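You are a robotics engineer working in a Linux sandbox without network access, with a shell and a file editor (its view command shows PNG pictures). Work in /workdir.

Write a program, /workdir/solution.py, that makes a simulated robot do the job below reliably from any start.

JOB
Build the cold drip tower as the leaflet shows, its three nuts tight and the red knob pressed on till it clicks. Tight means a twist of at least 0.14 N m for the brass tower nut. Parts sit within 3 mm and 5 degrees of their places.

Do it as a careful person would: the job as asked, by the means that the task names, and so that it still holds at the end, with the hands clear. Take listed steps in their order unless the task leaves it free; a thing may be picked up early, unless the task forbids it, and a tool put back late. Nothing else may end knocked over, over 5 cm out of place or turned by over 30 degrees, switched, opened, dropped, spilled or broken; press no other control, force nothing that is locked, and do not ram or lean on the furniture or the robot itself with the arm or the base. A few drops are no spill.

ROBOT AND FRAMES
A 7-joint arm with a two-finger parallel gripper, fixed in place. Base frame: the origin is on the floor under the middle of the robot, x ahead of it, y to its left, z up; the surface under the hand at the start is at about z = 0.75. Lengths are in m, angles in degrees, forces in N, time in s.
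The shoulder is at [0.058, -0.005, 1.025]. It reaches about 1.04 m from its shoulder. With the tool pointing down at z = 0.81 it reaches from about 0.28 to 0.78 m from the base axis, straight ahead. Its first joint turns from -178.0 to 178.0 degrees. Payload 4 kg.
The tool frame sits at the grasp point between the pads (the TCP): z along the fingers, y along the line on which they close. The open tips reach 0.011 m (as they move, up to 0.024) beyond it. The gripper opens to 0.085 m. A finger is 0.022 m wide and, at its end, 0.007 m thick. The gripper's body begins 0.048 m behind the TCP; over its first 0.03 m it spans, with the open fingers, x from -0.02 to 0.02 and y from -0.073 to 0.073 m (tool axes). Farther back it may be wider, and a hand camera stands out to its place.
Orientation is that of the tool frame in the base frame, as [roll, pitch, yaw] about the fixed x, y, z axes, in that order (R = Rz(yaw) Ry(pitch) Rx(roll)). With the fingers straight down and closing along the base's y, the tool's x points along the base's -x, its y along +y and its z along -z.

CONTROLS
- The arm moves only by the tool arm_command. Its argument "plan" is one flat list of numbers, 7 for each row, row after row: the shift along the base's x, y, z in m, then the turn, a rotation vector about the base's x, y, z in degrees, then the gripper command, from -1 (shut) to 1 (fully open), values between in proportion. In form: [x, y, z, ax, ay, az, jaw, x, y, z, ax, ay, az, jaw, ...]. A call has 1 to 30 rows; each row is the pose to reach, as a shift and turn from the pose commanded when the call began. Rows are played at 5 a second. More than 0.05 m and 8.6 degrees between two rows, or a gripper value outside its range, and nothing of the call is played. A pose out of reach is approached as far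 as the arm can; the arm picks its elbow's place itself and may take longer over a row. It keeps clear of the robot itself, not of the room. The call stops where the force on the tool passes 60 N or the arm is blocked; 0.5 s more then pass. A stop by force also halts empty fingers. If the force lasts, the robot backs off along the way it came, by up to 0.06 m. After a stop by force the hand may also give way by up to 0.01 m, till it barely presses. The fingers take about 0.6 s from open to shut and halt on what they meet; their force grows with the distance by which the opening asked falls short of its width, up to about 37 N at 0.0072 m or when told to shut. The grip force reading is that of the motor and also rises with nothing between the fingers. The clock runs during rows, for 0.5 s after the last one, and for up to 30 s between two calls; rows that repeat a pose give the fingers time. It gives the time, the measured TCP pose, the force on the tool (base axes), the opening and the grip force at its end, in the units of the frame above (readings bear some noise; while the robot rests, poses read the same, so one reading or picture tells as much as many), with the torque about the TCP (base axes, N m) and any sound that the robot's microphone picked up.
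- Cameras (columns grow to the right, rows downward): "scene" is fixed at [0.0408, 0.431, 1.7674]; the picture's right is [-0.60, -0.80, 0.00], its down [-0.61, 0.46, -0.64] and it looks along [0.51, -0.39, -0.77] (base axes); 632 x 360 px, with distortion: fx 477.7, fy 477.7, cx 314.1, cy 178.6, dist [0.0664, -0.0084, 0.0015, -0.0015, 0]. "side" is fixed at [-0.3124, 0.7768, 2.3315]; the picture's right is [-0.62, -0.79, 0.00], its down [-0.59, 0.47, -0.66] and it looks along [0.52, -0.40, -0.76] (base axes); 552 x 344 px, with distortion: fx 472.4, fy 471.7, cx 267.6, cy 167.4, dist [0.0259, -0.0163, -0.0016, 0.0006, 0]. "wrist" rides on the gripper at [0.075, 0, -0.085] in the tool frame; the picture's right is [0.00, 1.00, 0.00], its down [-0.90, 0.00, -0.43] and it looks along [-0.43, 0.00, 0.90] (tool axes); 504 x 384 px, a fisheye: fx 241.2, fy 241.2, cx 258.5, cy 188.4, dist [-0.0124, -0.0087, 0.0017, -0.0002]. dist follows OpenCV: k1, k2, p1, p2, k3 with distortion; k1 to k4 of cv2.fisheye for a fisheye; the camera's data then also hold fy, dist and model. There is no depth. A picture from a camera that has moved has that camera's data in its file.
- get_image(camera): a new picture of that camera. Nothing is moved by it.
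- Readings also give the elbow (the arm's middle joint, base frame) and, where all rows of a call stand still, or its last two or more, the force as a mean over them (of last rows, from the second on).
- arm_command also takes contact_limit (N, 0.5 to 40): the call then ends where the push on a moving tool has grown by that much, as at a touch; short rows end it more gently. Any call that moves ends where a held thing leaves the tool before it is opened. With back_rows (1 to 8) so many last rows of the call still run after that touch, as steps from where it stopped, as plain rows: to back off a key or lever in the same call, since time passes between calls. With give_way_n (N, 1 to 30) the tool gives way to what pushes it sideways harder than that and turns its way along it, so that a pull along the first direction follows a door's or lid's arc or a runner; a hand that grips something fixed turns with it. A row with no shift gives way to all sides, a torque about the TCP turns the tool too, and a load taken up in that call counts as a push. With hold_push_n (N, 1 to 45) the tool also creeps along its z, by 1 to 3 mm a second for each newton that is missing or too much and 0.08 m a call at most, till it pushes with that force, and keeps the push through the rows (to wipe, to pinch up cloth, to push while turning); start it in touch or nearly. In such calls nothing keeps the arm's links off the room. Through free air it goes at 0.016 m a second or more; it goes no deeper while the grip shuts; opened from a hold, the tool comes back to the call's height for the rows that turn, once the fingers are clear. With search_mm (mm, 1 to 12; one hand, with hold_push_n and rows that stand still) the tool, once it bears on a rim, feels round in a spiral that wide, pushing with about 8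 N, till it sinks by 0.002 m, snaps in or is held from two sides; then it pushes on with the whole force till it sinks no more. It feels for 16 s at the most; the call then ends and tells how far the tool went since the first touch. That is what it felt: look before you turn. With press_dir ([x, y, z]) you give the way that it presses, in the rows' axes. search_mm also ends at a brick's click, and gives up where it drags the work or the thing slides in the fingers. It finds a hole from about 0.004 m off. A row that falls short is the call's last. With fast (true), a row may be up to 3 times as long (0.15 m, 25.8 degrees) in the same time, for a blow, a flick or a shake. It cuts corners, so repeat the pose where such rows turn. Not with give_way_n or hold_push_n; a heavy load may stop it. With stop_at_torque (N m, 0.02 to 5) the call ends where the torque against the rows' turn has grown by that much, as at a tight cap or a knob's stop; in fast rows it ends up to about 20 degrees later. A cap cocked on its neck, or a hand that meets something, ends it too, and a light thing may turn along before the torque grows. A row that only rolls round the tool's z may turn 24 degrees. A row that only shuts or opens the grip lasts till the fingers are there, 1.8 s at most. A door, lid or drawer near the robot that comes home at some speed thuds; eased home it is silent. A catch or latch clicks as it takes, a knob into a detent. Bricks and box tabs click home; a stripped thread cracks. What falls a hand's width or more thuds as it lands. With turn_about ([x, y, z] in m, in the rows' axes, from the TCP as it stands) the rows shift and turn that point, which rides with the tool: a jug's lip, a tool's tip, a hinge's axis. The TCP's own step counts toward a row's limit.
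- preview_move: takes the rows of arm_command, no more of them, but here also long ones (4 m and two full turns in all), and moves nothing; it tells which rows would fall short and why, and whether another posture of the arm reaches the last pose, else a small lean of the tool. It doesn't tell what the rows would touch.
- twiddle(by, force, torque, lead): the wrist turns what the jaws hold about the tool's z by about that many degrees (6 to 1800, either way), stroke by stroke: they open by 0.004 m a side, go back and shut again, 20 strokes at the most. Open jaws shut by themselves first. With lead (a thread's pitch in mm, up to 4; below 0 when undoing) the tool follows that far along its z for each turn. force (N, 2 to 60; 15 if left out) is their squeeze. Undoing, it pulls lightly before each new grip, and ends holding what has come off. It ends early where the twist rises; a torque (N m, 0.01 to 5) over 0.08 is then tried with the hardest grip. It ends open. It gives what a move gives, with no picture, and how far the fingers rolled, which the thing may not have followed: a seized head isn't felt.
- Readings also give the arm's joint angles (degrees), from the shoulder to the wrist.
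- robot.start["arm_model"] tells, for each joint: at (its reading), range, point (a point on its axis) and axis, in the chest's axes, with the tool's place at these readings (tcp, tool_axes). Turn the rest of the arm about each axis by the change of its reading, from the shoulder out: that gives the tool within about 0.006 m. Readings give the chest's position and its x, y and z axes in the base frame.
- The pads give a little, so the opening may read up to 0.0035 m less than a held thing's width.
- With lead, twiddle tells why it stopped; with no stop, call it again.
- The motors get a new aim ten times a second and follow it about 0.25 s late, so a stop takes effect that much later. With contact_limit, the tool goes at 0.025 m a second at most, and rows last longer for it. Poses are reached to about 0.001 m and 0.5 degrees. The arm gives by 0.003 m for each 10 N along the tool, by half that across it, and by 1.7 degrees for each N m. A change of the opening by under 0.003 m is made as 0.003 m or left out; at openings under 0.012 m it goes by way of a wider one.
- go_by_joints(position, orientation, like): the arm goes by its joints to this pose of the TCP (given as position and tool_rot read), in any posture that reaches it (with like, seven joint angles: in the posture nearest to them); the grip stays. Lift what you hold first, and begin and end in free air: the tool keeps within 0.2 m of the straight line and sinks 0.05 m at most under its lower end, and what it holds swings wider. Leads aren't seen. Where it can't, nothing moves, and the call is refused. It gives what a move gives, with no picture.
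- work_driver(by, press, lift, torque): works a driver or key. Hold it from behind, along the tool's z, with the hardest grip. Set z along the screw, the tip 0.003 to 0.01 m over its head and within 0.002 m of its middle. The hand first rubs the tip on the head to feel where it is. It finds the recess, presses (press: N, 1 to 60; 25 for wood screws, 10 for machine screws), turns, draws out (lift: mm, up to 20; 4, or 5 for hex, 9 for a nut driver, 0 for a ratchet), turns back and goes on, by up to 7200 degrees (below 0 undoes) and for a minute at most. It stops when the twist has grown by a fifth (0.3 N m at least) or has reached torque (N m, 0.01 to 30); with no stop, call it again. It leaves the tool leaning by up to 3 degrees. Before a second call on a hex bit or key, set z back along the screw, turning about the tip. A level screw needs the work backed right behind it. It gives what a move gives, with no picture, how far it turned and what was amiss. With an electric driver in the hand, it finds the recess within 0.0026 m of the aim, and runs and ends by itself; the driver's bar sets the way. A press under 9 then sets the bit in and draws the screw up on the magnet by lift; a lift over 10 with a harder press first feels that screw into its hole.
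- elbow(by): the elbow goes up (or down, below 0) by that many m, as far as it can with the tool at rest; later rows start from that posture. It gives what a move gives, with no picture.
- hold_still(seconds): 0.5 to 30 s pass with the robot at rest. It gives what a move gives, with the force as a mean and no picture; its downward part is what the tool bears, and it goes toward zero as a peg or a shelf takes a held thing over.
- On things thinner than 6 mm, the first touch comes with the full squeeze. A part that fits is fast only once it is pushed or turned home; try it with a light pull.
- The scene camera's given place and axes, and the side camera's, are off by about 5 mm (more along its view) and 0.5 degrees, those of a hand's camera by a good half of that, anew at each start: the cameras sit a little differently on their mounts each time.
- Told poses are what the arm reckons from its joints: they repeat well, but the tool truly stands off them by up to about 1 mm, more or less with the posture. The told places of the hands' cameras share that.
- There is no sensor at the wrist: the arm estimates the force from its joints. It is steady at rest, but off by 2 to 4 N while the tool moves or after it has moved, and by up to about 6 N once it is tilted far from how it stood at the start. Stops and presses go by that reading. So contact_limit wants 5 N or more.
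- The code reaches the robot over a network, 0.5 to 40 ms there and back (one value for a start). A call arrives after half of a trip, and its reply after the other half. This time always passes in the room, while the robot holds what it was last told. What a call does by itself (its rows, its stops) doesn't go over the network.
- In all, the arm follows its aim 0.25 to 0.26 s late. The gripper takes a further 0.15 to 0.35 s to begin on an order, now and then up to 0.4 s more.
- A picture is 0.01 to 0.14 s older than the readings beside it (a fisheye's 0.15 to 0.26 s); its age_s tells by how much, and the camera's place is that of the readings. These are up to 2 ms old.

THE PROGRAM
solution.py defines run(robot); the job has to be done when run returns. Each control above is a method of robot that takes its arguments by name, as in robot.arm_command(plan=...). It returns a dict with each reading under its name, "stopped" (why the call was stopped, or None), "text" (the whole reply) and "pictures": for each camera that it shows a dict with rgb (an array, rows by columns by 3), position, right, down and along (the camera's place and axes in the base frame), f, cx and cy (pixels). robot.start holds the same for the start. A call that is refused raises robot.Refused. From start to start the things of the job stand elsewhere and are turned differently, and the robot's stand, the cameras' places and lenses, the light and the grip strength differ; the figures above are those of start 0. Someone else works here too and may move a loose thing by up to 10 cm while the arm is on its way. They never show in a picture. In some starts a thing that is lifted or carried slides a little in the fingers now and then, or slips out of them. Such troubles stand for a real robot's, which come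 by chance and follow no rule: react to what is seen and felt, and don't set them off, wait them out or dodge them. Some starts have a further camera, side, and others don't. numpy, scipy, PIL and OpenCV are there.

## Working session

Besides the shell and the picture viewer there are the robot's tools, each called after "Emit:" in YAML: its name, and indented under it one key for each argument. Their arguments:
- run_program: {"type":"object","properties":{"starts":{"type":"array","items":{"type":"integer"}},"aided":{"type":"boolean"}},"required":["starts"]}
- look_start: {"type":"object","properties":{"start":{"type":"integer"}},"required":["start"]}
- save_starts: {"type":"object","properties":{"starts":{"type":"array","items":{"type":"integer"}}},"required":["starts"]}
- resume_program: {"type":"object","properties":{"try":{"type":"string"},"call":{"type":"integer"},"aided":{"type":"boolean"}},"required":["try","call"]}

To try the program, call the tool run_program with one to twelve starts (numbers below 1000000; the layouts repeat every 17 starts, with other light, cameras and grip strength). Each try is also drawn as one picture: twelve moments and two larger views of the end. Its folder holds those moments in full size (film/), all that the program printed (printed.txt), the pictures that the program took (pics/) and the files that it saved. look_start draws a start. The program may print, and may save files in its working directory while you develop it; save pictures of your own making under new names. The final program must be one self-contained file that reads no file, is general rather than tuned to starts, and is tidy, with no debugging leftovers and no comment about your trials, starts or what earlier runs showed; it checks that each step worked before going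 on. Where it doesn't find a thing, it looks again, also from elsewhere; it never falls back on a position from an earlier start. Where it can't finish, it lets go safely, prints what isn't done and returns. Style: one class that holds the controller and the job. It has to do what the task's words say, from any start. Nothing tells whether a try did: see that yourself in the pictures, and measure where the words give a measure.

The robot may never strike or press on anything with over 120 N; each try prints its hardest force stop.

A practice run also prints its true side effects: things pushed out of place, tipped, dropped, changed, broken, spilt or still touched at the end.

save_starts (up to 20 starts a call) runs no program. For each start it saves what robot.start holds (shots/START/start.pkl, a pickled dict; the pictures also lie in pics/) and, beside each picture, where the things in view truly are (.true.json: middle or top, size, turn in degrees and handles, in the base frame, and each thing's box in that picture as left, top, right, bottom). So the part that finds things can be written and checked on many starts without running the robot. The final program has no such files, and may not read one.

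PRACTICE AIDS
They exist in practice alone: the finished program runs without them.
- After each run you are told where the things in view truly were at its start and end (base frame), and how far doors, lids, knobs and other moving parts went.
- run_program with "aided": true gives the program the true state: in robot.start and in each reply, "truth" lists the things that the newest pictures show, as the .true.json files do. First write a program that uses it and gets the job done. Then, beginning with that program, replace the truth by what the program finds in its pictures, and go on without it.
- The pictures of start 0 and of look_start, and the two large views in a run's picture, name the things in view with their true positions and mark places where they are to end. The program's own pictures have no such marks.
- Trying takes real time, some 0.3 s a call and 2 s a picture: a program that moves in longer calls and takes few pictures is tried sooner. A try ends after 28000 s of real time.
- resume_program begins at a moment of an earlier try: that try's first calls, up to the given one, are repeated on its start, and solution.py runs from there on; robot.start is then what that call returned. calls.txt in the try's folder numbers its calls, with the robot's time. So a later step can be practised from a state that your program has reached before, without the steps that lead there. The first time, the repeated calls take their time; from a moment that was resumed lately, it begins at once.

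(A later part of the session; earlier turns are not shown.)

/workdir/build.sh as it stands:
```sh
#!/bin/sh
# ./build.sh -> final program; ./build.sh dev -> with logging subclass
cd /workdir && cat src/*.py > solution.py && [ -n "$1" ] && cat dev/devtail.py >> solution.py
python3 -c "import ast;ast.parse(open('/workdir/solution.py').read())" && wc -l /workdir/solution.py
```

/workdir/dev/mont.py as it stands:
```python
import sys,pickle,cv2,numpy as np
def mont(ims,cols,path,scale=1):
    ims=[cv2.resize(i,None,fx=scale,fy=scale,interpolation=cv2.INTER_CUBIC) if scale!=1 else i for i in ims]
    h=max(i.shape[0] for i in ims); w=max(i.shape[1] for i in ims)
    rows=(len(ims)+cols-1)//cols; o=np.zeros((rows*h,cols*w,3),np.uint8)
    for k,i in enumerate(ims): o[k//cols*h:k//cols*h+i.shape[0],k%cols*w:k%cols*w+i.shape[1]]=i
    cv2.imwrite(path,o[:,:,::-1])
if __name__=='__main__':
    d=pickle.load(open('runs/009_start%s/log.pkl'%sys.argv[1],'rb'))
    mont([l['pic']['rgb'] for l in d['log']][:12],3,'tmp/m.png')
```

```bash
cd /workdir && cat src/30_eye.py src/35_survey.py
```

```text
    # ------------------------------------------------------------------ seeing

    def look(self):
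        """A wrist picture with its camera; its mask is 0 on the hand, 1 on its load and 2 elsewhere."""
        self.rest()
        picture = self.robot.get_image(camera="wrist")["pictures"]["wrist"]
        axes = Rotation.from_matrix(np.array([picture[key] for key in ("right", "down", "along")]).T).as_matrix()
        view = remounted(Record(
            image=cv2.GaussianBlur(np.asarray(picture["rgb"], np.float32), (0, 0), 0.6), R=axes,
            eye=np.array(picture["position"]), f=np.array([picture["f"], picture["fy"]]),
            centre=np.array([picture["cx"], picture["cy"]]), dist=list(picture["dist"])), self.mount)
        view.mask = np.zeros(view.image.shape[:2], np.uint8)
        cv2.circle(view.mask, view.centre.astype(int).tolist(), int(1.02 * view.f[0]), 2, -1)
        for value, spheres in ((1, self.load_shape()), (0, hand_shape(self.width))):
            rays = spheres[:, :3] @ self.R.T + self.p - view.eye
            ahead = rays @ view.R[:, 2] > 0.02
            sizes = spheres[:, 3] / np.linalg.norm(rays, axis=1) * view.f[0] + 3
            for pixel, size in zip(project(view, view.eye + rays)[ahead], sizes[ahead]):
                cv2.circle(view.mask, pixel.round().astype(int).tolist(), int(size), value, -1)
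        view.mask[:3] = 0
        view.field = edge_field(view.image, view.mask > 0)
        return view

    def in_sight(self, view, points, pixels, group):
        """Which points of a group are hidden neither by the hand nor by anything opaque."""
        if group[0] is self.held:
            return lookup(view.mask, pixels[None], cv2.INTER_NEAREST)[0] > 0
        columns = np.vstack([np.zeros((0, 4))] + [
            columns_of(thing) for thing in self.things if not thing.kind.glass and thing is not self.held])
        rays, offsets = (view.eye - points)[:, None], columns[:, :2] - points[:, None, :2]
        below_top = np.minimum((columns[:, 3] - 2.5 * MM - points[:, 2:]) / np.maximum(rays[..., 2], MM), 1)
        nearest = np.minimum(np.maximum((offsets * rays[..., :2]).sum(2) / (span(rays) ** 2 + 1e-9), 0), below_top)
        hidden = (below_top > 0) & (span(offsets - nearest[..., None] * rays[..., :2]) < columns[:, 2] - 1.5 * MM)
        return (lookup(view.mask, pixels[None], cv2.INTER_NEAREST)[0] == 2) & ~hidden.any(1)

    def outline_of(self, group):
        return turned(self.traced, self.held.R) if group[0] is self.held else joint_outline(group)

    def agreement(self, group, views, motions=np.zeros((1, 6))):
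        """How well the group's outline, after each motion, runs along edges in the views: 1 at best."""
        outline, total, count = self.outline_of(group), 0, 0
        for view in views:
            points, pixels, _, facing = trace(view, outline, group[0].p[None], np.eye(3)[None])
            seen = facing[0] & self.in_sight(view, points[0], pixels[0], group)
            if np.any(np.abs(motions).max(0) > [0.02, 0.02, 0.02, 30, 30, 30]):
                seen[:] = True
            if seen.any():
                _, pixels, normals, facing = trace(view, outline[seen], group[0].p + motions[:, :3], turn(motions[:, 3:]))
                facing &= lookup(view.mask, pixels, cv2.INTER_NEAREST) > (group[0] is not self.held)
                (cos, sin), (u, v) = np.moveaxis(lookup(view.field, pixels), 2, 0), np.moveaxis(normals, 2, 0)
                total, count = total + (facing * (cos * (u * u - v * v) + sin * 2 * u * v)).sum(1), count + facing.sum(1)
        return np.zeros(len(motions)) + total / (count + 6)

    def search(self, group, views, *ranges):
        """Moves the group to the best place on a grid; each range is a largest motion and a number of steps."""
        shares = np.array(list(itertools.product(*[np.arange(-steps, steps + 1) / steps for _, steps in ranges])))
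        motions = shares @ np.array([motion for motion, _ in ranges])
        merit = self.agreement(group, views, motions) - 0.02 * np.linalg.norm(shares, axis=1)
        displace(group, motions[merit.argmax()])

    def fit(self, groups, views, freedom, reaches=(2.5, 1.5, 1.25), calibrate=False):
        """Moves each group till its outline lies on the edges in the views; can also move the camera's mount.

        The rows of freedom are the motions that a group may have, each as large as is likely."""
        n, trials = len(freedom), np.vstack([np.zeros(6), freedom / 100])
        moved = np.zeros(n * len(groups) + 6)
        for reach in reaches:
            slopes, gaps, weights = [np.zeros((0, len(moved)))], [[]], [[]]
            for (i, group), view in itertools.product(enumerate(groups), views):
                poses = group[0].p + trials[:, :3], turn(trials[:, 3:])
                points, pixels, normals, facing = trace(view, self.outline_of(group), *poses)
                seen = facing[0] & self.in_sight(view, points[0], pixels[0], group)
                if not seen.any():
                    continue
                points, pixels, normals = points[0, seen], pixels[:, seen], normals[0, seen]
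                slope = np.zeros((len(points), len(moved)))
                slope[:, n * i:n * i + n] = 100 * ((pixels[1:] - pixels[0]) * normals).sum(2).T
                for k, change in enumerate(MOUNT_DOUBT / 100 if calibrate else ()):
                    slope[:, k - 6] = 100 * ((project(remounted(view, change), points) - pixels[0]) * normals).sum(1)
                gap, weight = nearest_edges(view, pixels[0], normals, reach)
                slopes.append(slope), gaps.append(gap), weights.append(weight)
            J, gap, weight, step = np.vstack(slopes), np.hstack(gaps), np.hstack(weights), 0 * moved
            for _ in range(6):
                trusted = J.T * weight / (1 + ((gap - J @ step) / (0.3 * reach)) ** 2)
                step = np.linalg.solve(trusted @ J + np.eye(len(moved)), trusted @ gap - moved)
            moved += step
            for i, group in enumerate(groups):
                displace(group, step[n * i:n * i + n] @ freedom)
            if calibrate:
                self.mount = self.mount + step[-6:] @ MOUNT_DOUBT
                views[:] = [remounted(view, step[-6:] @ MOUNT_DOUBT) for view in views]

    def from_above(self, views, z):
        """Each view redrawn on the map at this height: the map's window, the picture, and where it is valid."""
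        for view in views:
            column, row = ((view.eye - MAP[0, 0])[:2] / CELL).astype(int)
            half = int(1.35 * (view.eye[2] - z) / CELL)
            window = np.s_[max(row - half, 0):row + half, max(column - half, 0):column + half]
            pixels = project(view, MAP[window] + UP * z)
            mask = cv2.erode(lookup(view.mask, pixels, cv2.INTER_NEAREST), np.ones((3, 3)))
            slant = span(MAP[window] - view.eye) / (view.eye[2] - z)
            yield window, lookup(view.image, pixels), np.float32((mask == 2) * np.clip(1.4 - slant, 0, 1))

    def ring_map(self, kind, views, levels):
        """For each cell of the map, how well the kind's circles would run along edges if it stood there."""
        total = 0
        for radius, height in kind.rings:
            z = round((kind.stands_at + height) / (3 * MM)) * 3 * MM
            if z not in levels:
                sums = np.zeros((*MAP.shape[:2], 3), np.float32)
                for window, image, weight in self.from_above(views, z):
                    sums[window] += np.dstack([edge_field(image, weight > 0) * weight[..., None], weight])
                levels[z] = sums[..., :2] / (sums[..., 2:] + 0.3)
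            y, x = np.mgrid[-45:46, -45:46]
            band, angle = np.exp(-((np.hypot(x, y) - radius / CELL) / 0.8) ** 2), 2 * np.arctan2(y, x)
            for k, wave in enumerate((np.cos(angle), np.sin(angle))):
                total = total + cv2.filter2D(levels[z][..., k], -1, band * wave / band.sum())
        return total / len(kind.rings)

    def tint(self, thing, views):
        """Brightness, redness and yellowness of a thing's face, as logarithms against the table round it."""
        face = thing.p + thing.kind.face[:, :3] @ thing.R.T
        around = at_height(thing.p, TABLE) + (thing.kind.radius + 0.012) * level(np.arange(0, 360, 10))
        tints = []
        for view in views:
            shades = []
            for points in (face, around):
                pixels = project(view, points)
                seen = self.in_sight(view, points, pixels, [thing])
                if seen.mean() > 0.5:
                    shades.append(np.median(np.log(lookup(view.image, pixels[None])[0, seen] + 12) @ OPPONENTS, 0))
            if len(shades) == 2 and span(thing.p - view.eye) < view.eye[2] - TABLE:
                tints.append(shades[0] - shades[1])
        without_glare = sorted(tints, key=lambda tint: tint[0])[:len(tints) // 2 + 1]
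        return np.median(without_glare, 0) if tints else np.zeros(3)

    def map_table(self, views):
        """Finds the bare table by its colour, and from it the top's extent and the room that the arm has."""
        layers = [(window, np.log(cv2.blur(image, (3, 3)) + 12) @ np.float32([[-1, 1], [2, -1], [-1, 0]]), weight)
                  for window, image, weight in self.from_above(views, TABLE)]
        near_base = span(MAP - self.base.p) < 0.25
        usual = np.median(np.vstack([hues[near_base[window] & (weight > 0.3)] for window, hues, weight in layers]), 0)
        votes = np.zeros(MAP.shape[:2])
        for window, hues, weight in layers:
            green, red = np.moveaxis(hues - usual, 2, 0)
            votes[window] += weight * np.where((green > -0.1) & (red < 0.22), 1, -0.6)
        self.bare = cv2.medianBlur(np.uint8(votes > 0), 5)
        self.paint(self.bare, self.columns(), 0.012)
        outlines, _ = cv2.findContours(cv2.morphologyEx(self.bare, cv2.MORPH_OPEN, np.ones((7, 7))), cv2.RETR_EXTERNAL,
                                       cv2.CHAIN_APPROX_SIMPLE)
        top = cv2.drawContours(0 * self.bare, [max(outlines, key=cv2.contourArea)], 0, 1, -1)
        self.top = cv2.morphologyEx(top, cv2.MORPH_CLOSE, cv2.getStructuringElement(cv2.MORPH_ELLIPSE, (61, 61)))
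        ways, distances = level(np.arange(0, 360, 0.25)), np.arange(0.2, 1.3, CELL)
        on_top = lookup(self.top, cell_of(self.shoulder + ways[:, None] * distances[:, None]), cv2.INTER_NEAREST) > 0
        beyond = np.maximum.accumulate(on_top, 1) & ~on_top & (distances > ARM_ROOM)
        ends = np.where(beyond.any(1), distances[beyond.argmax(1)], ARM_ROOM)
        room = cv2.fillPoly(0 * top, [cell_of(self.shoulder + ways * ends[:, None]).round().astype(np.int32)], 1)
        self.room = cv2.distanceTransform(room, cv2.DIST_L2, 5) * CELL

    @staticmethod
    def paint(cells, columns, margin, value=1):
        for x, y, radius, _ in columns:
            cv2.circle(cells, cell_of(np.array([x, y])).round().astype(int).tolist(), int((radius + margin) / CELL), value, -1)

    def merit(self, thing, views):
        """How much a thing looks like its kind, by its edges and its tint."""
        off = 0 if thing.kind.tint is None else np.abs(self.tint(thing, views) - thing.kind.tint) - [0.2, 0.12, 0.14]
        return self.agreement([thing], views)[0] - 1.5 * np.maximum(off, 0).sum()

    def fitted(self, part, spot, views):
        """A part of this kind, fitted to the nearest views of a spot on the table."""
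        thing = Record(kind=part, p=at_height(spot, part.stands_at), R=np.eye(3), placed=False)
        near = sorted(views, key=lambda view: span(view.eye - spot))[:8]
        if part.three_armed:
            self.search([thing], near, ([0, 0, 0, 0, 0, 60], 60))
        self.fit([[thing]], near, ON_TABLE)
        thing.merit = self.merit(thing, near)
        return thing

    def find(self, part, count, views, levels):
        """So many parts of a kind, or as many as show, from among the places where its rings stand out."""
        likely = self.ring_map(part, views, levels) * (1 if part is BASE else self.top)
        self.paint(likely, self.columns(), 0.7 * part.solids[0, 2], -1)
        found = []
        for _ in range(count + 4):
            spot = MAP[np.unravel_index(likely.argmax(), likely.shape)]
            self.paint(likely, [(*spot[:2], 0, 0)], max(part.radius, 0.02), -1)
            found.append(self.fitted(part, spot, views))
        return [thing for thing in sorted(found, key=lambda thing: -thing.merit)[:count] if thing.merit > LEAST_MERIT]

    def confirm(self, group, view, least):
        """Fits a group to a close view, if it stands within a few mm of where it was; tells whether it does."""
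        ranges = [([5 * MM, 0, 0, 0, 0, 0], 5), ([0, 5 * MM, 0, 0, 0, 0], 5)]
        self.search(group, [view], *ranges, *[([0, 0, 0, 0, 0, 3], 2)] * group[0].kind.three_armed)
        self.fit([group], [view], ON_TABLE)
        return self.agreement(group, [view])[0] > least

    def note_grip(self):
        self.grip = Record(p=(self.p - self.held.p) @ self.held.R, R=self.held.R.T @ self.R, cost=0)

    def trace_load(self, view):
        """Notes the edges of the part that has just been gripped, exactly where they show."""
        part = self.held
        outline = turned(part.kind.outline, part.R)
        points, pixels, normals, facing = (v[0] for v in trace(view, outline, part.p[None], np.eye(3)[None]))
        gap, weight = nearest_edges(view, pixels, normals, 1.5)
        side = 0.1 * MM * unit(np.cross(outline[:, 3:6], points - view.eye))
        points = points + side * (gap / ((project(view, points + side) - pixels) * normals).sum(1))[:, None]
        clear = facing & (weight > 0.3) & self.in_sight(view, points, pixels, [part])
        self.traced = np.hstack([(points - part.p) @ part.R, part.kind.outline[:, 3:6], 0 * outline[:, 6:]])[clear]

    def find_in_hand(self, view):
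        """Measures how the held part sits in the fingers, where it may have slid or turned."""
        part, (x, y, z) = self.held, self.R.T
        pads = self.p + z * (tip_reach(self.width) - part.kind.grip_depth / 2)

        def swing(axis, degrees):
            return np.r_[np.cross(axis * np.radians(degrees), part.p - pads), axis * degrees]

        across, down = np.r_[np.cross(y, part.R[:, 2]) * MM, 0, 0, 0], np.r_[-part.R[:, 2] * MM, 0, 0, 0]
        freedom = [0.3 * across, 0.5 * down, np.r_[0.2 * MM * y, 0, 0, 0], swing(y, 0.5)]
        freedom += [swing(z, 1), swing(x, 0.3)] * part.kind.three_armed
        self.fit([[part]], [view], np.array(freedom))
        self.note_grip()

    # ------------------------------------------------------------------ finding the parts

    def loose(self, part):
        return [thing for thing in self.things if thing.kind is part and not thing.placed]

    def tower(self):
        return [thing for thing in self.things if thing.placed]

    def tour(self, poses):
        """Views from those of these poses (place, heading, lean) that the arm can take, higher up if need be."""
        views = []
        for p, heading, lean in poses:
            q, usable = self.inverse(p + np.outer([0, 0.05, 0.1], UP), aim(np.full(3, heading), lean))
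            usable &= self.clearance(q, self.load_shape(), self.columns()) > 0.03
            if usable.any():
                self.travel(q[usable.argmax()])
                views.append(self.look())
        return views

    def arc(self, distance, headings, lean):
        return self.tour([(at_height(self.shoulder + distance * level(heading), 1.08), heading, lean) for heading in headings])

    def find_tower(self, views):
        """Finds the base; whatever has been built on it goes with it."""
        tower = self.tower()
        near = sorted(views, key=lambda view: span(view.eye - self.base.p))[:5] if tower else ()
        if not (tower and self.agreement(tower, near)[0] > LEAST_MERIT):
            self.things = []
            found = self.find(BASE, 1, views, {})
            self.things = tower or found
            if not found:
                raise RuntimeError("the base is not to be seen")
            self.base = self.things[0]
            twist = wrap(bearing(found[0].R[:, 0]) - bearing(self.base.R[:, 0]), 120)
            displace(self.things, np.r_[found[0].p - self.base.p, 0, 0, twist])
            self.base.placed = True
        self.fit([self.tower()], views, ON_TABLE, (6, 4, 3, 2, 1.5), calibrate=True)

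    def wanted(self, part):
        return part.count - sum(thing.kind is part for thing in self.tower())

    def find_rack(self, views):
        """Finds the rack by its six pillars, and by the needle at one of its ends."""
        spots = np.array([thing.p for thing in self.loose(PILLAR)])
        if len(spots) < PILLAR.count or span(spots - spots.mean(0)).max() > 0.065:
            raise RuntimeError("the rack is not to be seen")
        middle = spots.mean(0)
        ends = middle + np.outer([NEEDLE_SPOT, -NEEDLE_SPOT], np.linalg.svd(spots - middle)[2][0])
        needle = max((self.fitted(NEEDLE, end, views) for end in ends), key=lambda thing: thing.merit)
        self.rack = Record(kind=RACK, p=at_height(middle, TABLE), R=turn(UP * bearing(needle.p - middle)), placed=False)

    def survey(self):
        """Looks over the whole table, from other places each time, and finds all that is not in the tower yet."""
        offset, lean = (0, 12, -10, 6, -14)[self.surveys % 5], (25, 15, 30)[self.surveys % 3]
        self.surveys += 1
        self.set_jaws(FULL_WIDTH)
        views = self.arc(0.37, np.arange(-105, 76, 30) + offset, lean)
        self.find_tower(views)
        self.map_table(views)
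        views += self.arc(0.51, bearing(self.base.p - self.shoulder) + np.arange(60, -61, -20) + offset, lean)
        self.find_tower(views)
        self.things, levels = self.tower(), {}
        self.map_table(views)
        self.things += self.find(PILLAR, self.wanted(PILLAR), views, levels)
        if not self.rack:
            self.find_rack(views)
            ahead = bearing(self.rack.p - self.shoulder)
            views += self.tour([(at_height(self.rack.p, 0.91), ahead + side, 0) for side in (-110, 0, 110)])
        if self.wanted(NEEDLE):
            needle = self.fitted(NEEDLE, self.rack.p + NEEDLE_SPOT * self.rack.R[:, 0], views)
            self.things += [needle] * bool(needle.merit > LEAST_MERIT / 2)
        self.things.append(self.rack)
        for part in filter(self.wanted, ON_THE_TABLE):
            self.things += self.find(part, self.wanted(part), views, levels)
        apart = [[thing] for thing in self.things if not thing.placed and thing is not self.rack]
        self.fit([self.tower(), *apart], views, ON_TABLE, (3, 2, 1.5, 1.25), calibrate=True)
        self.map_table(views)
```

```bash
cd /workdir && cat src/40_plan.py src/50_job.py
```

```text
    # ------------------------------------------------------------------ choosing grips and places

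    def tower_top(self):
        return max(columns_of(thing)[:, 3].max() for thing in self.tower())

    def seat_of(self, task):
        """Where the task's part is to end as the tower stands now, and how high over that it clears the tower."""
        support = [thing for thing in self.tower() if thing.kind is task.on][-1]
        p = support.p if task.rod is None else self.base.p + self.base.R @ self.rods[task.rod]
        return Record(p=at_height(p, task.seat), R=self.base.R, entry=task.entry, rise=self.tower_top() + 0.012 - task.seat,
                      support=support, around=[support] if task.kind is FILTER else [])

    @staticmethod
    def spot_for(part, p, R):
        """A place for a part on the table or in the rack, like those of seat_of."""
        peg = 0.028 if part.stands_at > TABLE else 0
        return Record(p=at_height(p, part.stands_at), R=R, entry=part.stands_at + peg, support=None, around=[],
                      rise=0.055 if peg else part.height - part.grip_height + 0.04)

    def stations(self, part, place, grips, spare, columns):
        """For each grip, the best turn of the hand about a part at this place, for a way straight down to it."""
        turns = place.R @ turn(np.outer(THIRDS if part.three_armed else np.arange(0, 360, 5.0), UP))
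        p = np.vstack([place.p + turns @ grip.p for grip in grips])
        R = np.vstack([turns @ grip.R for grip in grips])
        low, usable = self.inverse(p, R)
        high, agility = low, self.agility(low)
        for height in np.linspace(0, place.rise, int(place.rise / 0.06) + 2)[1:]:
            high, good = self.inverse(p + UP * height, R, high)
            usable, agility = usable & good, np.minimum(agility, self.agility(high))
        gap = np.where(usable & (agility > 0.7 * LEAST_AGILITY), 0.012, -1.0)
        for width in (min(part.width + spare, FULL_WIDTH), part.width):
            free = gap > -0.005
            if free.any():
                gap[free] = np.minimum(gap[free], self.clearance(low[free], hand_shape(width), columns, True))
        sideways = np.abs(wrap(bearing(R[:, :, 1]) + 90 - bearing(p - self.shoulder)))
        merit = gap - 0.02 * MM * sideways - 0.2 * np.maximum(1.6 * LEAST_AGILITY - agility, 0)
        best = merit.reshape(len(grips), -1).argmax(1) + len(turns) * np.arange(len(grips))
        return [Record(p=p[i], R=R[i], q=high[i], rise=place.rise, gap=gap[i], merit=merit[i], grip=grip)
                for i, grip in zip(best, grips)]

    def choose(self, things, grips, goal):
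        """The thing and the hand's station over it that leave most room both there and at the goal, or None."""
        part, choices = things[0].kind, []
        ends = self.stations(part, goal, grips, PLACE_SPARE, self.columns(goal.around + things * (len(things) == 1)))
        ends = [end for end in ends if end.gap > LEAST_GAP]
        for thing in things if ends else ():
            starts = self.stations(part, self.spot_for(part, thing.p, thing.R), [end.grip for end in ends], PICK_SPARE,
                                   self.columns([thing]))
            choices += [(min(start.merit, end.merit) + 0.2 * (start.merit + end.merit) - end.grip.cost, thing, start)
                        for start, end in zip(starts, ends) if start.gap > LEAST_GAP]
        return max(choices, key=lambda choice: choice[0])[1:] if choices else None

    def space(self, columns):
        """For each cell of the map, how far the table is bare around it."""
        bare = self.bare & self.top
        self.paint(bare, columns, 0, 0)
        return cv2.distanceTransform(bare, cv2.DIST_L2, 5) * CELL

    def free_spot(self, thing, keep_clear):
        """A place for a part where the table is bare and the hand has room all round."""
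        columns = self.columns([thing])
        columns[:, 2] += 0.25 * (columns[:, 3] - TABLE)
        merit = np.minimum(self.space([*columns, *keep_clear]) - thing.kind.radius, 0.06)
        merit -= 0.4 * np.maximum(np.abs(span(MAP - self.shoulder) - 0.5) - 0.08, 0) + 0.01 * span(MAP - thing.p)
        spot = MAP[np.unravel_index(merit.argmax(), merit.shape)]
        swung = turn(UP * (bearing(spot - self.shoulder) - bearing(thing.p - self.shoulder)))
        return self.spot_for(thing.kind, spot, swung @ thing.R)

    def way_left(self, space):
        """For each cell of the map, how far the base would have to go from there to stand near enough."""
        free = np.uint8(space > BASE.radius + 0.02)
        reached, left = free * (span(MAP - self.shoulder) < BASE_DISTANCE), np.zeros(free.shape, np.float32)
        for _ in range(40):
            left += 5 * CELL * (1 - reached)
            reached = cv2.dilate(reached, cv2.getStructuringElement(cv2.MORPH_ELLIPSE, (11, 11))) & free
        return left

    def hauls(self):
        """Straight drags by one of its rods that bring the base nearer, the best first."""
        space, found = self.space(columns_of(self.rack)), []
        left, lengths = self.way_left(space), np.arange(0.02, 0.25, 0.005)
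        for rod, veer in itertools.product(bearing(self.base.R[:, 0]) + THIRDS, range(-60, 61, 10)):
            path = self.base.p + np.outer(lengths, level(rod + veer))
            width = BASE.radius + 0.008 + 0.3 * lengths * abs(np.sin(np.radians(veer)))
            blocked = np.maximum.accumulate(lookup(space, cell_of(path)[None])[0] < width)
            cost = lengths + 5 * lookup(left, cell_of(path)[None])[0] + 2 * blocked
            lane = np.c_[path[:, :2], width, 0 * width][:cost.argmin() + 1]
            in_way = [thing for thing in self.things if thing.kind in ON_THE_TABLE and any(
                np.any(span(lane - column) < lane[:, 2] + column[2]) for column in columns_of(thing))]
            if cost.min() < 2:
                found.append(Record(rod=self.base.p + ROD_CIRCLE * level(rod), shift=path[cost.argmin()] - self.base.p,
                                    in_way=in_way, lane=lane + [0, 0, 0.04, 0],
                                    cost=cost.min() + 0.05 * len(in_way) + 0.5 * MM * abs(veer)))
        return sorted(found, key=lambda haul: haul.cost)

    def station_for_haul(self, haul):
        others = self.columns([self.base, *haul.in_way])
        own = columns_of(self.base)
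        columns = [own[span(own - [*haul.rod[:2], 0, 0]) > MM]]
        columns += [others - [*haul.shift[:2] * share, 0, 0] for share in np.linspace(0, 1, 6)]
        stations = self.stations(ROD, Record(p=haul.rod, R=np.eye(3), rise=0.2), grips_for(ROD, (60, 68, 55)), 0.025,
                                 np.vstack(columns))
        return max(stations, key=lambda station: station.merit - station.grip.cost)

    # ------------------------------------------------------------------ handling parts

    def pick(self, thing, station):
        """Takes a part, after looking from close by that it is still there."""
        part, grip = thing.kind, station.grip
        thing.home = self.spot_for(part, thing.p, thing.R)
        thing.R = station.R @ grip.R.T
        self.set_jaws(part.width + PICK_SPARE)
        self.travel(station.q)
        self.move(station.p + UP * station.rise, station.R)
        if not self.confirm([thing], self.look(), LEAST_MERIT):
            raise RuntimeError("the %s is no longer where it was seen" % part.name)
        p, R = thing.p + thing.R @ grip.p, thing.R @ grip.R
        self.move(p + UP * (station.rise - 0.01), R)
        self.ease_to(p + UP * 4 * MM)
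        if not self.confirm([thing], self.look(), LEAST_MERIT):
            raise RuntimeError("the %s is not between the fingers" % part.name)
        self.move(thing.p + thing.R @ grip.p, thing.R @ grip.R)
        self.set_jaws(0)
        if abs(self.width - part.width) > 4.5 * MM:
            raise RuntimeError("the fingers did not close on the %s" % part.name)
        view = self.look()
        self.fit([[thing]], [view], ON_TABLE / [2, 2, 1, 1, 1, 1])
        thing.home.p, self.held = thing.p, thing
        self.note_grip()
        self.trace_load(view)
        if not self.shift(UP * station.rise):
            raise RuntimeError("the %s could not be lifted" % part.name)

    def ease_to(self, p):
        """Goes to a place that should be free, slowly enough to stop at a touch."""
        if not any(self.move(p, step=5 * MM, contact_limit=10) for _ in range(2)):
            raise RuntimeError("the hand met something on its way")

    def line_up(self, goal, height):
        """Brings the held part upright over the goal, with its foot at this height."""
        part = self.held
        R = turn(np.degrees(np.cross(part.R[:, 2], UP))) @ part.R
        if part.kind.three_armed:
            R = turn(UP * wrap(bearing(goal.R[:, 0]) - bearing(R[:, 0]), 120)) @ R
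        if not self.move(at_height(goal.p, height) + R @ self.grip.p, R @ self.grip.R):
            raise RuntimeError("the %s could not be lined up" % part.kind.name)

    def carry(self, goal):
        """Takes the held part to where it hangs over the goal."""
        part = self.held.kind
        station = self.stations(part, goal, [self.grip], PLACE_SPARE, self.columns(goal.around))[0]
        if station.gap < -MM:
            raise RuntimeError("the %s sits badly in the fingers" % part.name)
        self.travel(station.q)
        self.line_up(goal, goal.p[2] + goal.rise)

    def descend(self, goal, line, lowest):
        """Lowers the held part along an upright line till it touches or is this low; slowly where a touch is likely."""
        part, rows = self.held, []
        z = part.p[2]
        while z > lowest and len(rows) < 30:
            likely = z < goal.p[2] + 0.012 or abs(z - goal.entry) < 0.008 or goal.rise < 0.05
            z -= 2 * MM if likely else 5 * MM
            rows.append([*at_height(line, max(z, lowest)) - part.p, 0, 0, 0])
        if rows:
            self.play(rows, contact_limit=7)

    def sink(self, goal):
        """Lowers the held part to its place by touch, feeling for the hole where it bears on a rim.

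        Tells whether it got there."""
        part, line, searches = self.held, goal.p, 0
        slack = np.clip((goal.entry - goal.p[2]) / 2, 2 * MM, 6 * MM)
        self.descend(goal, line, goal.entry + 5 * MM)
        while True:
            before = part.p[2]
            self.descend(goal, line, goal.p[2] - 4 * MM)
            self.check_hold()
            stuck = before - part.p[2] < 1.5 * MM
            if part.p[2] < goal.p[2] + (slack if stuck else 1.5 * MM):
                return True
            if stuck:
                if searches == 2:
                    return False
                searches += 1
                self.play([np.zeros(6)] * 5, hold_push_n=8, search_mm=4, press_dir=[0, 0, -1])
                if span(part.p - goal.p) > 7 * MM:
                    return False
                line = part.p + (goal.p - part.p) * min(1, 1.2 * MM / (span(goal.p - part.p) + 1e-9))

    def check_hold(self):
        if self.width < self.held.kind.width - 5 * MM:
            raise RuntimeError("the %s has left the fingers" % self.held.kind.name)

    def let_go(self, goal):
        """Opens the fingers a little and draws them up and clear."""
        part, self.held = self.held, None
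        part.p, part.R = goal.p, turn(np.degrees(np.cross(part.R[:, 2], UP))) @ part.R
        self.set_jaws(part.kind.width + PLACE_SPARE + MM)
        clear = max(goal.p[2] + goal.rise, part.p[2] + part.kind.height + 0.02)
        if not self.shift(UP * (clear + tip_reach(self.width) + 0.005 - self.p[2]), step=0.015):
            raise RuntimeError("the hand could not leave the %s" % part.kind.name)
        return part

    def put_down(self, spot):
        self.carry(spot)
        self.find_in_hand(self.look())
        self.line_up(spot, spot.p[2] + spot.rise - 4 * MM)
        if not self.sink(spot):
            raise RuntimeError("the %s could not be put down" % self.held.kind.name)
        thing = self.let_go(spot)
        if not self.confirm([thing], self.look(), LEAST_MERIT):
            raise RuntimeError("the %s does not stand where it was put" % thing.kind.name)

    def restage(self, thing, keep_clear=()):
        """Moves a part to a free spot of the table that is within easy reach."""
        spot = self.free_spot(thing, keep_clear)
        choice = self.choose([thing], grips_for(thing.kind, (0, 15, 30, 45)), spot)
        if not choice:
            raise RuntimeError("the hand cannot get at the %s" % thing.kind.name)
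        self.pick(*choice)
        self.put_down(spot)

    # ------------------------------------------------------------------ the job

    def rod_distances(self):
        return span(self.base.p + ROD_CIRCLE * level(THIRDS) @ self.base.R.T - self.shoulder)

    def draw_base_in(self):
        """Drags the base by a rod till the hand can stand upright over each of its rods."""
        for _ in range(4):
            if self.rod_distances().max() < FARTHEST_ROD:
                self.rods = ROD_CIRCLE * level(THIRDS[np.argsort(-self.rod_distances())])
                return
            haul = next((haul for haul in self.hauls() if self.station_for_haul(haul).gap > 4 * MM), None)
            if not haul:
                break
            for thing in haul.in_way:
                self.restage(thing, haul.lane)
            self.drag(haul, self.station_for_haul(haul))
        raise RuntimeError("the base stands too far off")

    def drag(self, haul, station):
        self.set_jaws(ROD.width + 0.025)
        self.travel(station.q)
        self.move(station.p + UP * station.rise, station.R)
        if self.agreement([self.base], [self.look()])[0] < LEAST_MERIT / 2:
            raise RuntimeError("the base is no longer where it was seen")
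        self.ease_to(station.p)
        self.set_jaws(0)
        start = self.p
        if self.width > ROD.width / 3:
            self.shift(haul.shift, step=5 * MM, contact_limit=30)
        self.set_jaws(ROD.width + 0.025)
        rod = haul.rod + at_height(self.p - start, 0)
        self.shift(UP * station.rise, step=0.015)
        swings = np.array([[*rod - self.base.p + turn(UP * angle) @ (self.base.p - haul.rod), 0, 0, angle]
                           for angle in range(-70, 71)])
        view = self.look_down_on(rod + self.base.p - haul.rod)
        displace([self.base], swings[self.agreement([self.base], [view], swings).argmax()])
        if not self.confirm([self.base], view, LEAST_MERIT):
            raise RuntimeError("the base is not where it was dragged")

    def fetch(self, task):
        """Takes a part for this step in a grip that suits its place in the tower."""
        grips = grips_for(task.kind, task.leans, task.offsets)
        for _ in range(3):
            things = self.loose(task.kind)
            if not things:
                raise RuntimeError("no %s is to be seen" % task.kind.name)
            choice = self.choose(things, grips, self.seat_of(task))
            if choice:
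                return self.pick(*choice)
            if task.kind not in ON_THE_TABLE:
                break
            self.restage(min(things, key=lambda thing: span(thing.p - self.shoulder)))
        raise RuntimeError("there is no grip that gets the %s to its place" % task.kind.name)

    def look_down_on(self, spot):
        """A view of the tower from above, with nothing of the hand before it."""
        heading = bearing(spot - self.shoulder)
        views = self.tour([(at_height(spot - 0.06 * level(heading), self.tower_top() + 0.06), heading, 0)])
        return views[0] if views else self.look()

    def sight_tower(self, view, support):
        """Follows the tower, and the part in it that matters now, as far as they show past the hand's load."""
        if self.agreement(self.tower(), [view])[0] < LEAST_MERIT / 2:
            raise RuntimeError("the tower is no longer where it was seen")
        self.fit([self.tower()], [view], ON_TABLE / 6, (1.5, 1.25))
        self.fit([[support]], [view], ON_TABLE / 12, (1.25,))

    def install(self, task):
        """Sets the held part into the tower."""
        self.carry(self.seat_of(task))
        for _ in range(3):
            view = self.look()
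            self.sight_tower(view, self.seat_of(task).support)
            self.find_in_hand(view)
            goal, self.sounds = self.seat_of(task), ""
            self.line_up(goal, goal.p[2] + goal.rise - 3 * MM)
            if self.sink(goal):
                break
            self.shift(UP * (goal.p[2] + goal.rise - self.held.p[2]), step=0.01)
        else:
            raise RuntimeError("the %s does not go into its place" % task.kind.name)
        if task.kind is NUT:
            self.tighten()
            goal.p[2] = NUT_HOME
        if task.kind is KNOB:
            self.press_on()
            goal.p[2] = KNOB_HOME
        self.held.placed = True
        self.inspect(self.let_go(goal))

    def inspect(self, part):
        """Looks that a part sits in its place, and notes how the tower stands now."""
        view = self.look_down_on(self.base.p)
        if not self.confirm(self.tower(), view, LEAST_MERIT / 2):
            raise RuntimeError("the tower is no longer where it was seen")
        self.fit([[part]], [view], ON_TABLE / 3)

    def tighten(self):
        for _ in range(6):
            self.take(self.robot.twiddle(by=1800, force=20, torque=NUT_TORQUE, lead=NUT_PITCH))
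            if self.now["stopped"]:
                break
        self.jaw = 2 * self.width / FULL_WIDTH - 1
        if "torque asked for" not in (self.now["stopped"] or ""):
            raise RuntimeError("the nut did not get tight")

    def press_on(self):
        for force in (15, 25, 35, 45):
            if not self.sounds:
                self.play([np.zeros(6)] * 10, hold_push_n=force, press_dir=[0, 0, -1])
        if not self.sounds:
            raise RuntimeError("the knob did not click")

    def rise_clear(self):
        """Lifts the hand and its load straight up over what stands right by it."""
        spheres, columns = self.load_shape(), self.columns()
        lowest = (self.p[2] + spheres[:, :3] @ self.R[2] - spheres[:, 3]).min()
        beside = span(columns[:, :2] - self.p[:2]) < columns[:, 2] + 0.05
        self.shift(UP * max(columns[beside, 3].max(initial=TABLE) + 0.015 - lowest, 0), step=0.012)

    def recover(self):
        """Frees the hand after a mishap and looks over the table again."""
        self.rest()
        if self.held and self.width < self.held.kind.width - 5 * MM:
            self.held = None
        if not self.held and self.jaw < -0.99:
            self.set_jaws(self.width + PLACE_SPARE)
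        self.rise_clear()
        if self.held:
            self.put_down(self.held.home)
        self.survey()

    def persist(self, action, *details):
        """Does a step; after a mishap it looks again and tries anew."""
        for attempt in range(6):
            try:
                if attempt:
                    self.recover()
                return action(*details)
            except RuntimeError as mishap:
                print("Trying again:", mishap)
        raise RuntimeError("a step failed again and again")

    def prepare(self):
        if not self.surveys:
            self.survey()
        self.draw_base_in()

    def build(self, task):
        self.fetch(task)
        self.install(task)

    def work(self):
        done = 0
        try:
            self.persist(self.prepare)
            for task in STEPS:
                self.persist(self.build, task)
                done += 1
        except RuntimeError as mishap:
            print("Stopped: %s. Not done: %s." % (mishap, ", ".join(task.kind.name for task in STEPS[done:])))
        self.shift(UP * 0.03)


def run(robot):
    TowerBuilder(robot).work()
```

```bash
cd /workdir && cat dev/devtail.py dev/v.py dev/t12.py; ls runs | tail
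```

```text
import pickle, time, traceback
FULL = False
np.set_printoptions(suppress=True, linewidth=200, precision=1)
NAMES = {'tower base': BASE, 'wooden pillar': PILLAR, 'ring shelf': SHELF, 'banded carafe': CARAFE, 'carafe funnel': FUNNEL, 'amber grounds glass': AMBER,
         'steel filter': FILTER, 'spreader dish': DISH, 'blue water glass': BLUE, 'valve needle': NEEDLE, 'wooden lid': LID}


class Spy:
    def __init__(s, robot): s.r = robot; s.start = robot.start; s.Refused = robot.Refused; s.last = None; s.n = 0
    def __getattr__(s, name):
        def call(**k):
            s.last = getattr(s.r, name)(**k); s.n += 1; return s.last
        return call


class Dev(TowerBuilder):
    def __init__(s, robot):
        super().__init__(Spy(robot)); s.file = open('log.pks', 'wb'); s.out = open('dev.txt', 'w'); s.looks = 0; s.tag = ''; s.t0 = time.time(); s.truth = []; s.known = set(robot.start)
    def say(s, *a): print("%4.0f" % s.now["clock"], *[str(x).replace("the force on the tool changed by as much as was asked; the commanded pose now lies on the row's line, as far along as the tool got", "TOUCH") for x in a], file=s.out, flush=True)
    def take(s, reply):
        super().take(reply)
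        extra = [l for l in reply['text'].split('\n') if l.split(':')[0] not in s.known and not l.startswith(("joints allow", "strokes", "mean force"))]
        extra = [l for l in extra if not l.startswith('stops so far')]
        if 'heard' in reply['text']: extra.append(repr(reply.get('heard')))
        if extra: s.say('      >', ' | '.join(extra).replace('; the commanded pose is now the measured one', '')[:260], 'foot' if s.held else 'tcp', (s.held.p if s.held else s.p) * 1e3, 'F', s.force, 'w%.1f' % (s.width * 1e3))
    def state(s):
        return [(t.kind.name, t.p.copy(), t.R.copy(), t.placed, t is s.held) for t in s.things]
    def look(s):
        v = super().look(); r = s.robot.last; s.truth = r.get('truth') or []; s.looks += 1
        pickle.dump(dict(n=s.looks, tag=s.tag, q=s.now['joint angles'], position=s.now['position'], tool_rot=s.now['tool_rot'], opening=s.now['opening'], pic=r['pictures']['wrist'],
                         truth=s.truth, things=s.state(), mount=s.mount.copy(), grip=s.grip and (s.grip.p, s.grip.R), traced=s.traced, clock=s.now['clock']), s.file); s.file.flush()
        s.view = v; return v
    def true(s, t):
        c = [x for x in s.truth if NAMES.get(x['name']) is t.kind]
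        if not c: return ''
        mid = t.p + t.R @ ([.0155, 0, .006] if t.kind is SHELF else [0, 0, t.kind.height / 2])
        x = min(c, key=lambda x: np.linalg.norm(x['centre'] - mid)); e = x['centre'] - mid
        if t.kind is SHELF: e = x['centre'] - .0155 * level(x['yaw'] + 90.) - t.p - t.R[:, 2] * .006
        return 'TRUE-EST %s tilt %s%s' % (e * 1e3, x['tilt'], ' yaw %.1f' % wrap(x['yaw'] + 90 - bearing(t.R[:, 0]), 120) if t.kind.three_armed else '')
    def confirm(s, group, view, least):
        p, R = group[0].p, group[0].R; ok = super().confirm(group, view, least); t = group[0]
        s.say('   #%d confirm' % s.looks, t.kind.name, len(group), 'agree %.2f' % s.agreement(group, [view])[0], 'moved', (t.p - p)[:2] * 1e3, '%.1f' % turn_between(R, t.R)[2], s.true(t)); return ok
    def sight_tower(s, view, support):
        p = support.p; super().sight_tower(view, support)
        s.say('   #%d sight agree %.2f' % (s.looks, s.agreement(s.tower(), [view])[0]), support.kind.name, 'agree %.2f' % s.agreement([support], [view])[0], 'moved', (support.p - p)[:2] * 1e3, 'off base', (support.p - s.base.p)[:2] * 1e3, s.true(support))
    def find_in_hand(s, view):
        t = s.held; p, R = t.p, t.R; a = s.agreement([t], [view])[0]; super().find_in_hand(view)
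        s.say('      in hand agree %.2f>%.2f' % (a, s.agreement([t], [view])[0]), 'moved', (t.p - p) * 1e3, 'turn(tool)', turn_between(R, t.R) @ s.R, 'w%.1f' % (s.width * 1e3), s.true(t))
    def survey(s):
        s.tag = 'survey'; s.say('SURVEY from #%d' % (s.looks + 1)); super().survey()
        s.say('   mount', np.round(s.mount * [1e3, 1e3, 1e3, 10, 10, 10], 1), 'base %.3f' % span(s.base.p - s.shoulder), ' '.join('%s %.2f' % (t.kind.name[:4], t.merit) for t in s.things if not t.placed and t is not s.rack))
    def pick(s, thing, station):
        s.tag = 'pick'; s.say('PICK', thing.kind.name, thing.p[:2] * 1e3, 'lean %.0f gap %.1f' % (np.degrees(np.arctan2(station.R[2, 0], -station.R[2, 2])), station.gap * 1e3), np.degrees(station.q).round(), 'real %.0f call %d' % (time.time() - s.t0, s.robot.n))
        super().pick(thing, station); s.tag = 'held'; s.say('      gripped', s.true(thing.home and Record(kind=thing.kind, p=thing.home.p, R=thing.R)), 'traced', len(s.traced), 'grip-plan', (s.grip.p - station.grip.p) * 1e3)
        s.tag = 'lifted'; v = s.look(); s.tag = 'held'; s.say('      #%d lifted agree %.2f' % (s.looks, s.agreement([thing], [v])[0]), s.true(thing))
    def inspect(s, part):
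        p = part.p - s.base.p; s.tag = 'inspect'; super().inspect(part); s.say('      part', part.kind.name, 'agree %.2f' % s.agreement([part], [s.view])[0], 'moved', (part.p - s.base.p - p)[:2] * 1e3, s.true(part))
    def descend(s, goal, line, lowest):
        super().descend(goal, line, lowest)
        if not s.now['stopped']: s.say('      down to', (s.held.p - goal.p) * 1e3)
    def tighten(s):
        if FULL: super().tighten()
    def sink(s, goal):
        ok = super().sink(goal); s.say('   sink', ok, 'off', (s.held.p - goal.p) * 1e3, 'F', s.force); return ok
    def let_go(s, goal):
        s.tag = 'after'; return super().let_go(goal)
    def drag(s, haul, station):
        s.tag = 'drag'; s.say('DRAG', haul.shift * 1e3, 'gap %.1f' % (station.gap * 1e3)); super().drag(haul, station)
    def go_by_joints(s, q):
        q0 = s.q; ok = super().go_by_joints(q); s.say('      by joints', ok, np.degrees(q - q0).round()); return ok
    def persist(s, action, *details):
        def told(*d):
            try: return action(*d)
            except RuntimeError as e: s.say('MISHAP', e); raise
        return super().persist(told, *details)
    def recover(s):
        try: super().recover()
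        except RuntimeError as e: s.say('MISHAP in recovery', e); raise


def run(robot):
    d = Dev(robot)
    try: d.work()
    except Exception: d.say(traceback.format_exc()); print(traceback.format_exc()[-600:])
    d.say('END real %.0f' % (time.time() - d.t0))
import sys,pickle,glob,os,time
sys.path.insert(0,'/workdir/dev')
from mont import mont
exec(compile(''.join(open(f).read() for f in sorted(glob.glob('/workdir/src/*.py'))).replace('"name": name,','"name": name, "pieces": outline,'),'src','exec'))
np.set_printoptions(suppress=True,linewidth=200,precision=2)
M0=np.r_[np.array([2.29,1.63,-9.11])*1e-3,[-.24,-.06,-.08]]
START=pickle.load(open('/workdir/shots/0/start.pkl','rb'))
class Fake:
    start=START
    def hold_still(s,**k): return s.now
    def get_image(s,**k): return {'pictures':{'wrist':s.pic}}
def builder(m=np.zeros(6)):
    b=TowerBuilder(Fake()); b.mount=np.array(m); return b
def see(b,l):
    b.robot.now={'position':l['position'],'tool_rot':l['tool_rot'],'opening':l['opening'],'joint angles':l['q']}; b.robot.pic=l['pic']; v=TowerBuilder.look(b); v.tag=l['tag']; v.rgb=l['pic']['rgb']; return v
def L(r):
    d=pickle.load(open('/workdir/runs/%s/log.pkl'%r,'rb')); return d['log'] if isinstance(d,dict) else d
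SETS=['009_start%d'%i for i in range(9)]+['021_start%d'%i for i in (0,17,9,10,11,12,13,14,15,16)]
NAMES={'tower base':BASE,'wooden pillar':PILLAR,'ring shelf':SHELF,'banded carafe':CARAFE,'carafe funnel':FUNNEL,'amber grounds glass':AMBER,'steel filter':FILTER,'spreader dish':DISH,'blue water glass':BLUE,'valve needle':NEEDLE,'wooden lid':LID}
def truth(tr):
    out=[]
    for t in tr:
        if t['name'] not in NAMES: continue
        k=NAMES[t['name']]; p=np.array([*t['centre'][:2],t['foot_top_z'][0]]); yaw=t['yaw']+90
        if k is SHELF: p=p-.0155*level(yaw)
        out.append(Record(kind=k,p=p,R=turn(UP*yaw),placed=k is BASE))
    return out
def truth0(r):
    import json
    n=int(r.split('start')[1])%17
    d=json.load(open(glob.glob('/workdir/shots/%d/pics/*scene.true.json'%n)[0])); 
    return truth(d if isinstance(d,list) else d['things'])
def draw(b,v,things,s=3,col=(255,0,255)):
    im=cv2.resize(v.rgb,None,fx=s,fy=s,interpolation=cv2.INTER_CUBIC)
    for t in things:
        P,uv,n,f=trace(v,joint_outline([t]),t.p[None],np.eye(3)[None]); ok=f[0]&b.in_sight(v,P[0],uv[0],[t])
        for x in uv[0][ok]: cv2.circle(im,tuple(int(round(c)) for c in (x+.5)*s-.5),1,col,-1)
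    return im
def zoom(b,v,t,size=330,things=None,margin=1.25):
    c=t.p+t.R[:,2]*t.kind.height*.6; uv=project(v,c); r=max(t.kind.radius,t.kind.height*.45)*margin/np.linalg.norm(c-v.eye)*241
    s=size/(2*r); A=np.array([[s,0,size/2-s*uv[0]],[0,s,size/2-s*uv[1]]]); im=cv2.warpAffine(v.rgb,A,(size,size),flags=cv2.INTER_CUBIC)
    for t in things or [t]:
        P,uv,n,f=trace(v,joint_outline([t]),t.p[None],np.eye(3)[None]); ok=f[0]&b.in_sight(v,P[0],uv[0],[t])
        for x in uv[0][ok]@A[:,:2].T+A[:,2]: cv2.circle(im,tuple(int(round(c)) for c in x),1,(255,0,255),-1)
    return im
KN={k.name:k for k in [BASE,PILLAR,NEEDLE,RACK,*ON_THE_TABLE]}
def P(r):
    out={}; f=open('/workdir/runs/%s/log.pks'%r,'rb')
    try:
        while True: l=pickle.load(f); out[l['n']]=l
    except Exception: return out
def at(l,mount=None,state=None):
    """builder + view as they were at this logged look"""
    b=builder(l['mount'] if mount is None else mount); b.things=[Record(kind=KN[n],p=p.copy(),R=R.copy(),placed=pl) for n,p,R,pl,h in (state or l)['things']]
    for t,x in zip(b.things,(state or l)['things']):
        if x[4]: b.held=t; b.grip=Record(p=l['grip'][0],R=l['grip'][1],cost=0); b.traced=l.get('traced')
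        if t.kind is BASE: b.base=t
        if t.kind is RACK: b.rack=t
    return b,see(b,l)
from v import *
for r in sys.argv[1:]:
  G=P(r); s=''
  for n,l in G.items():
    h=[x for x in l['things'] if x[4]]
    if h:
        t=Record(kind=KN[h[0][0]],p=h[0][1],R=h[0][2]); c=[(x,u) for x in l['truth'] for u in truth([x]) if u.kind is t.kind]
        if c:
            x,u=min(c,key=lambda c:np.linalg.norm(c[1].p-t.p)); mid=t.p+t.R[:,2]*t.kind.height/2; e=np.r_[u.p[:2],x['centre'][2]]-mid
            s+='#%d %s %s t%d; '%(n,t.kind.name[:5],(e*1e3).round(1),x['tilt'])
  print(r,s)
021_start11
021_start12
021_start13
021_start14
021_start15
021_start16
021_start17
021_start9
022_start1
022_start8
```

```bash
cd /workdir && ./build.sh dev
```

```text
1352 /workdir/solution.py
```

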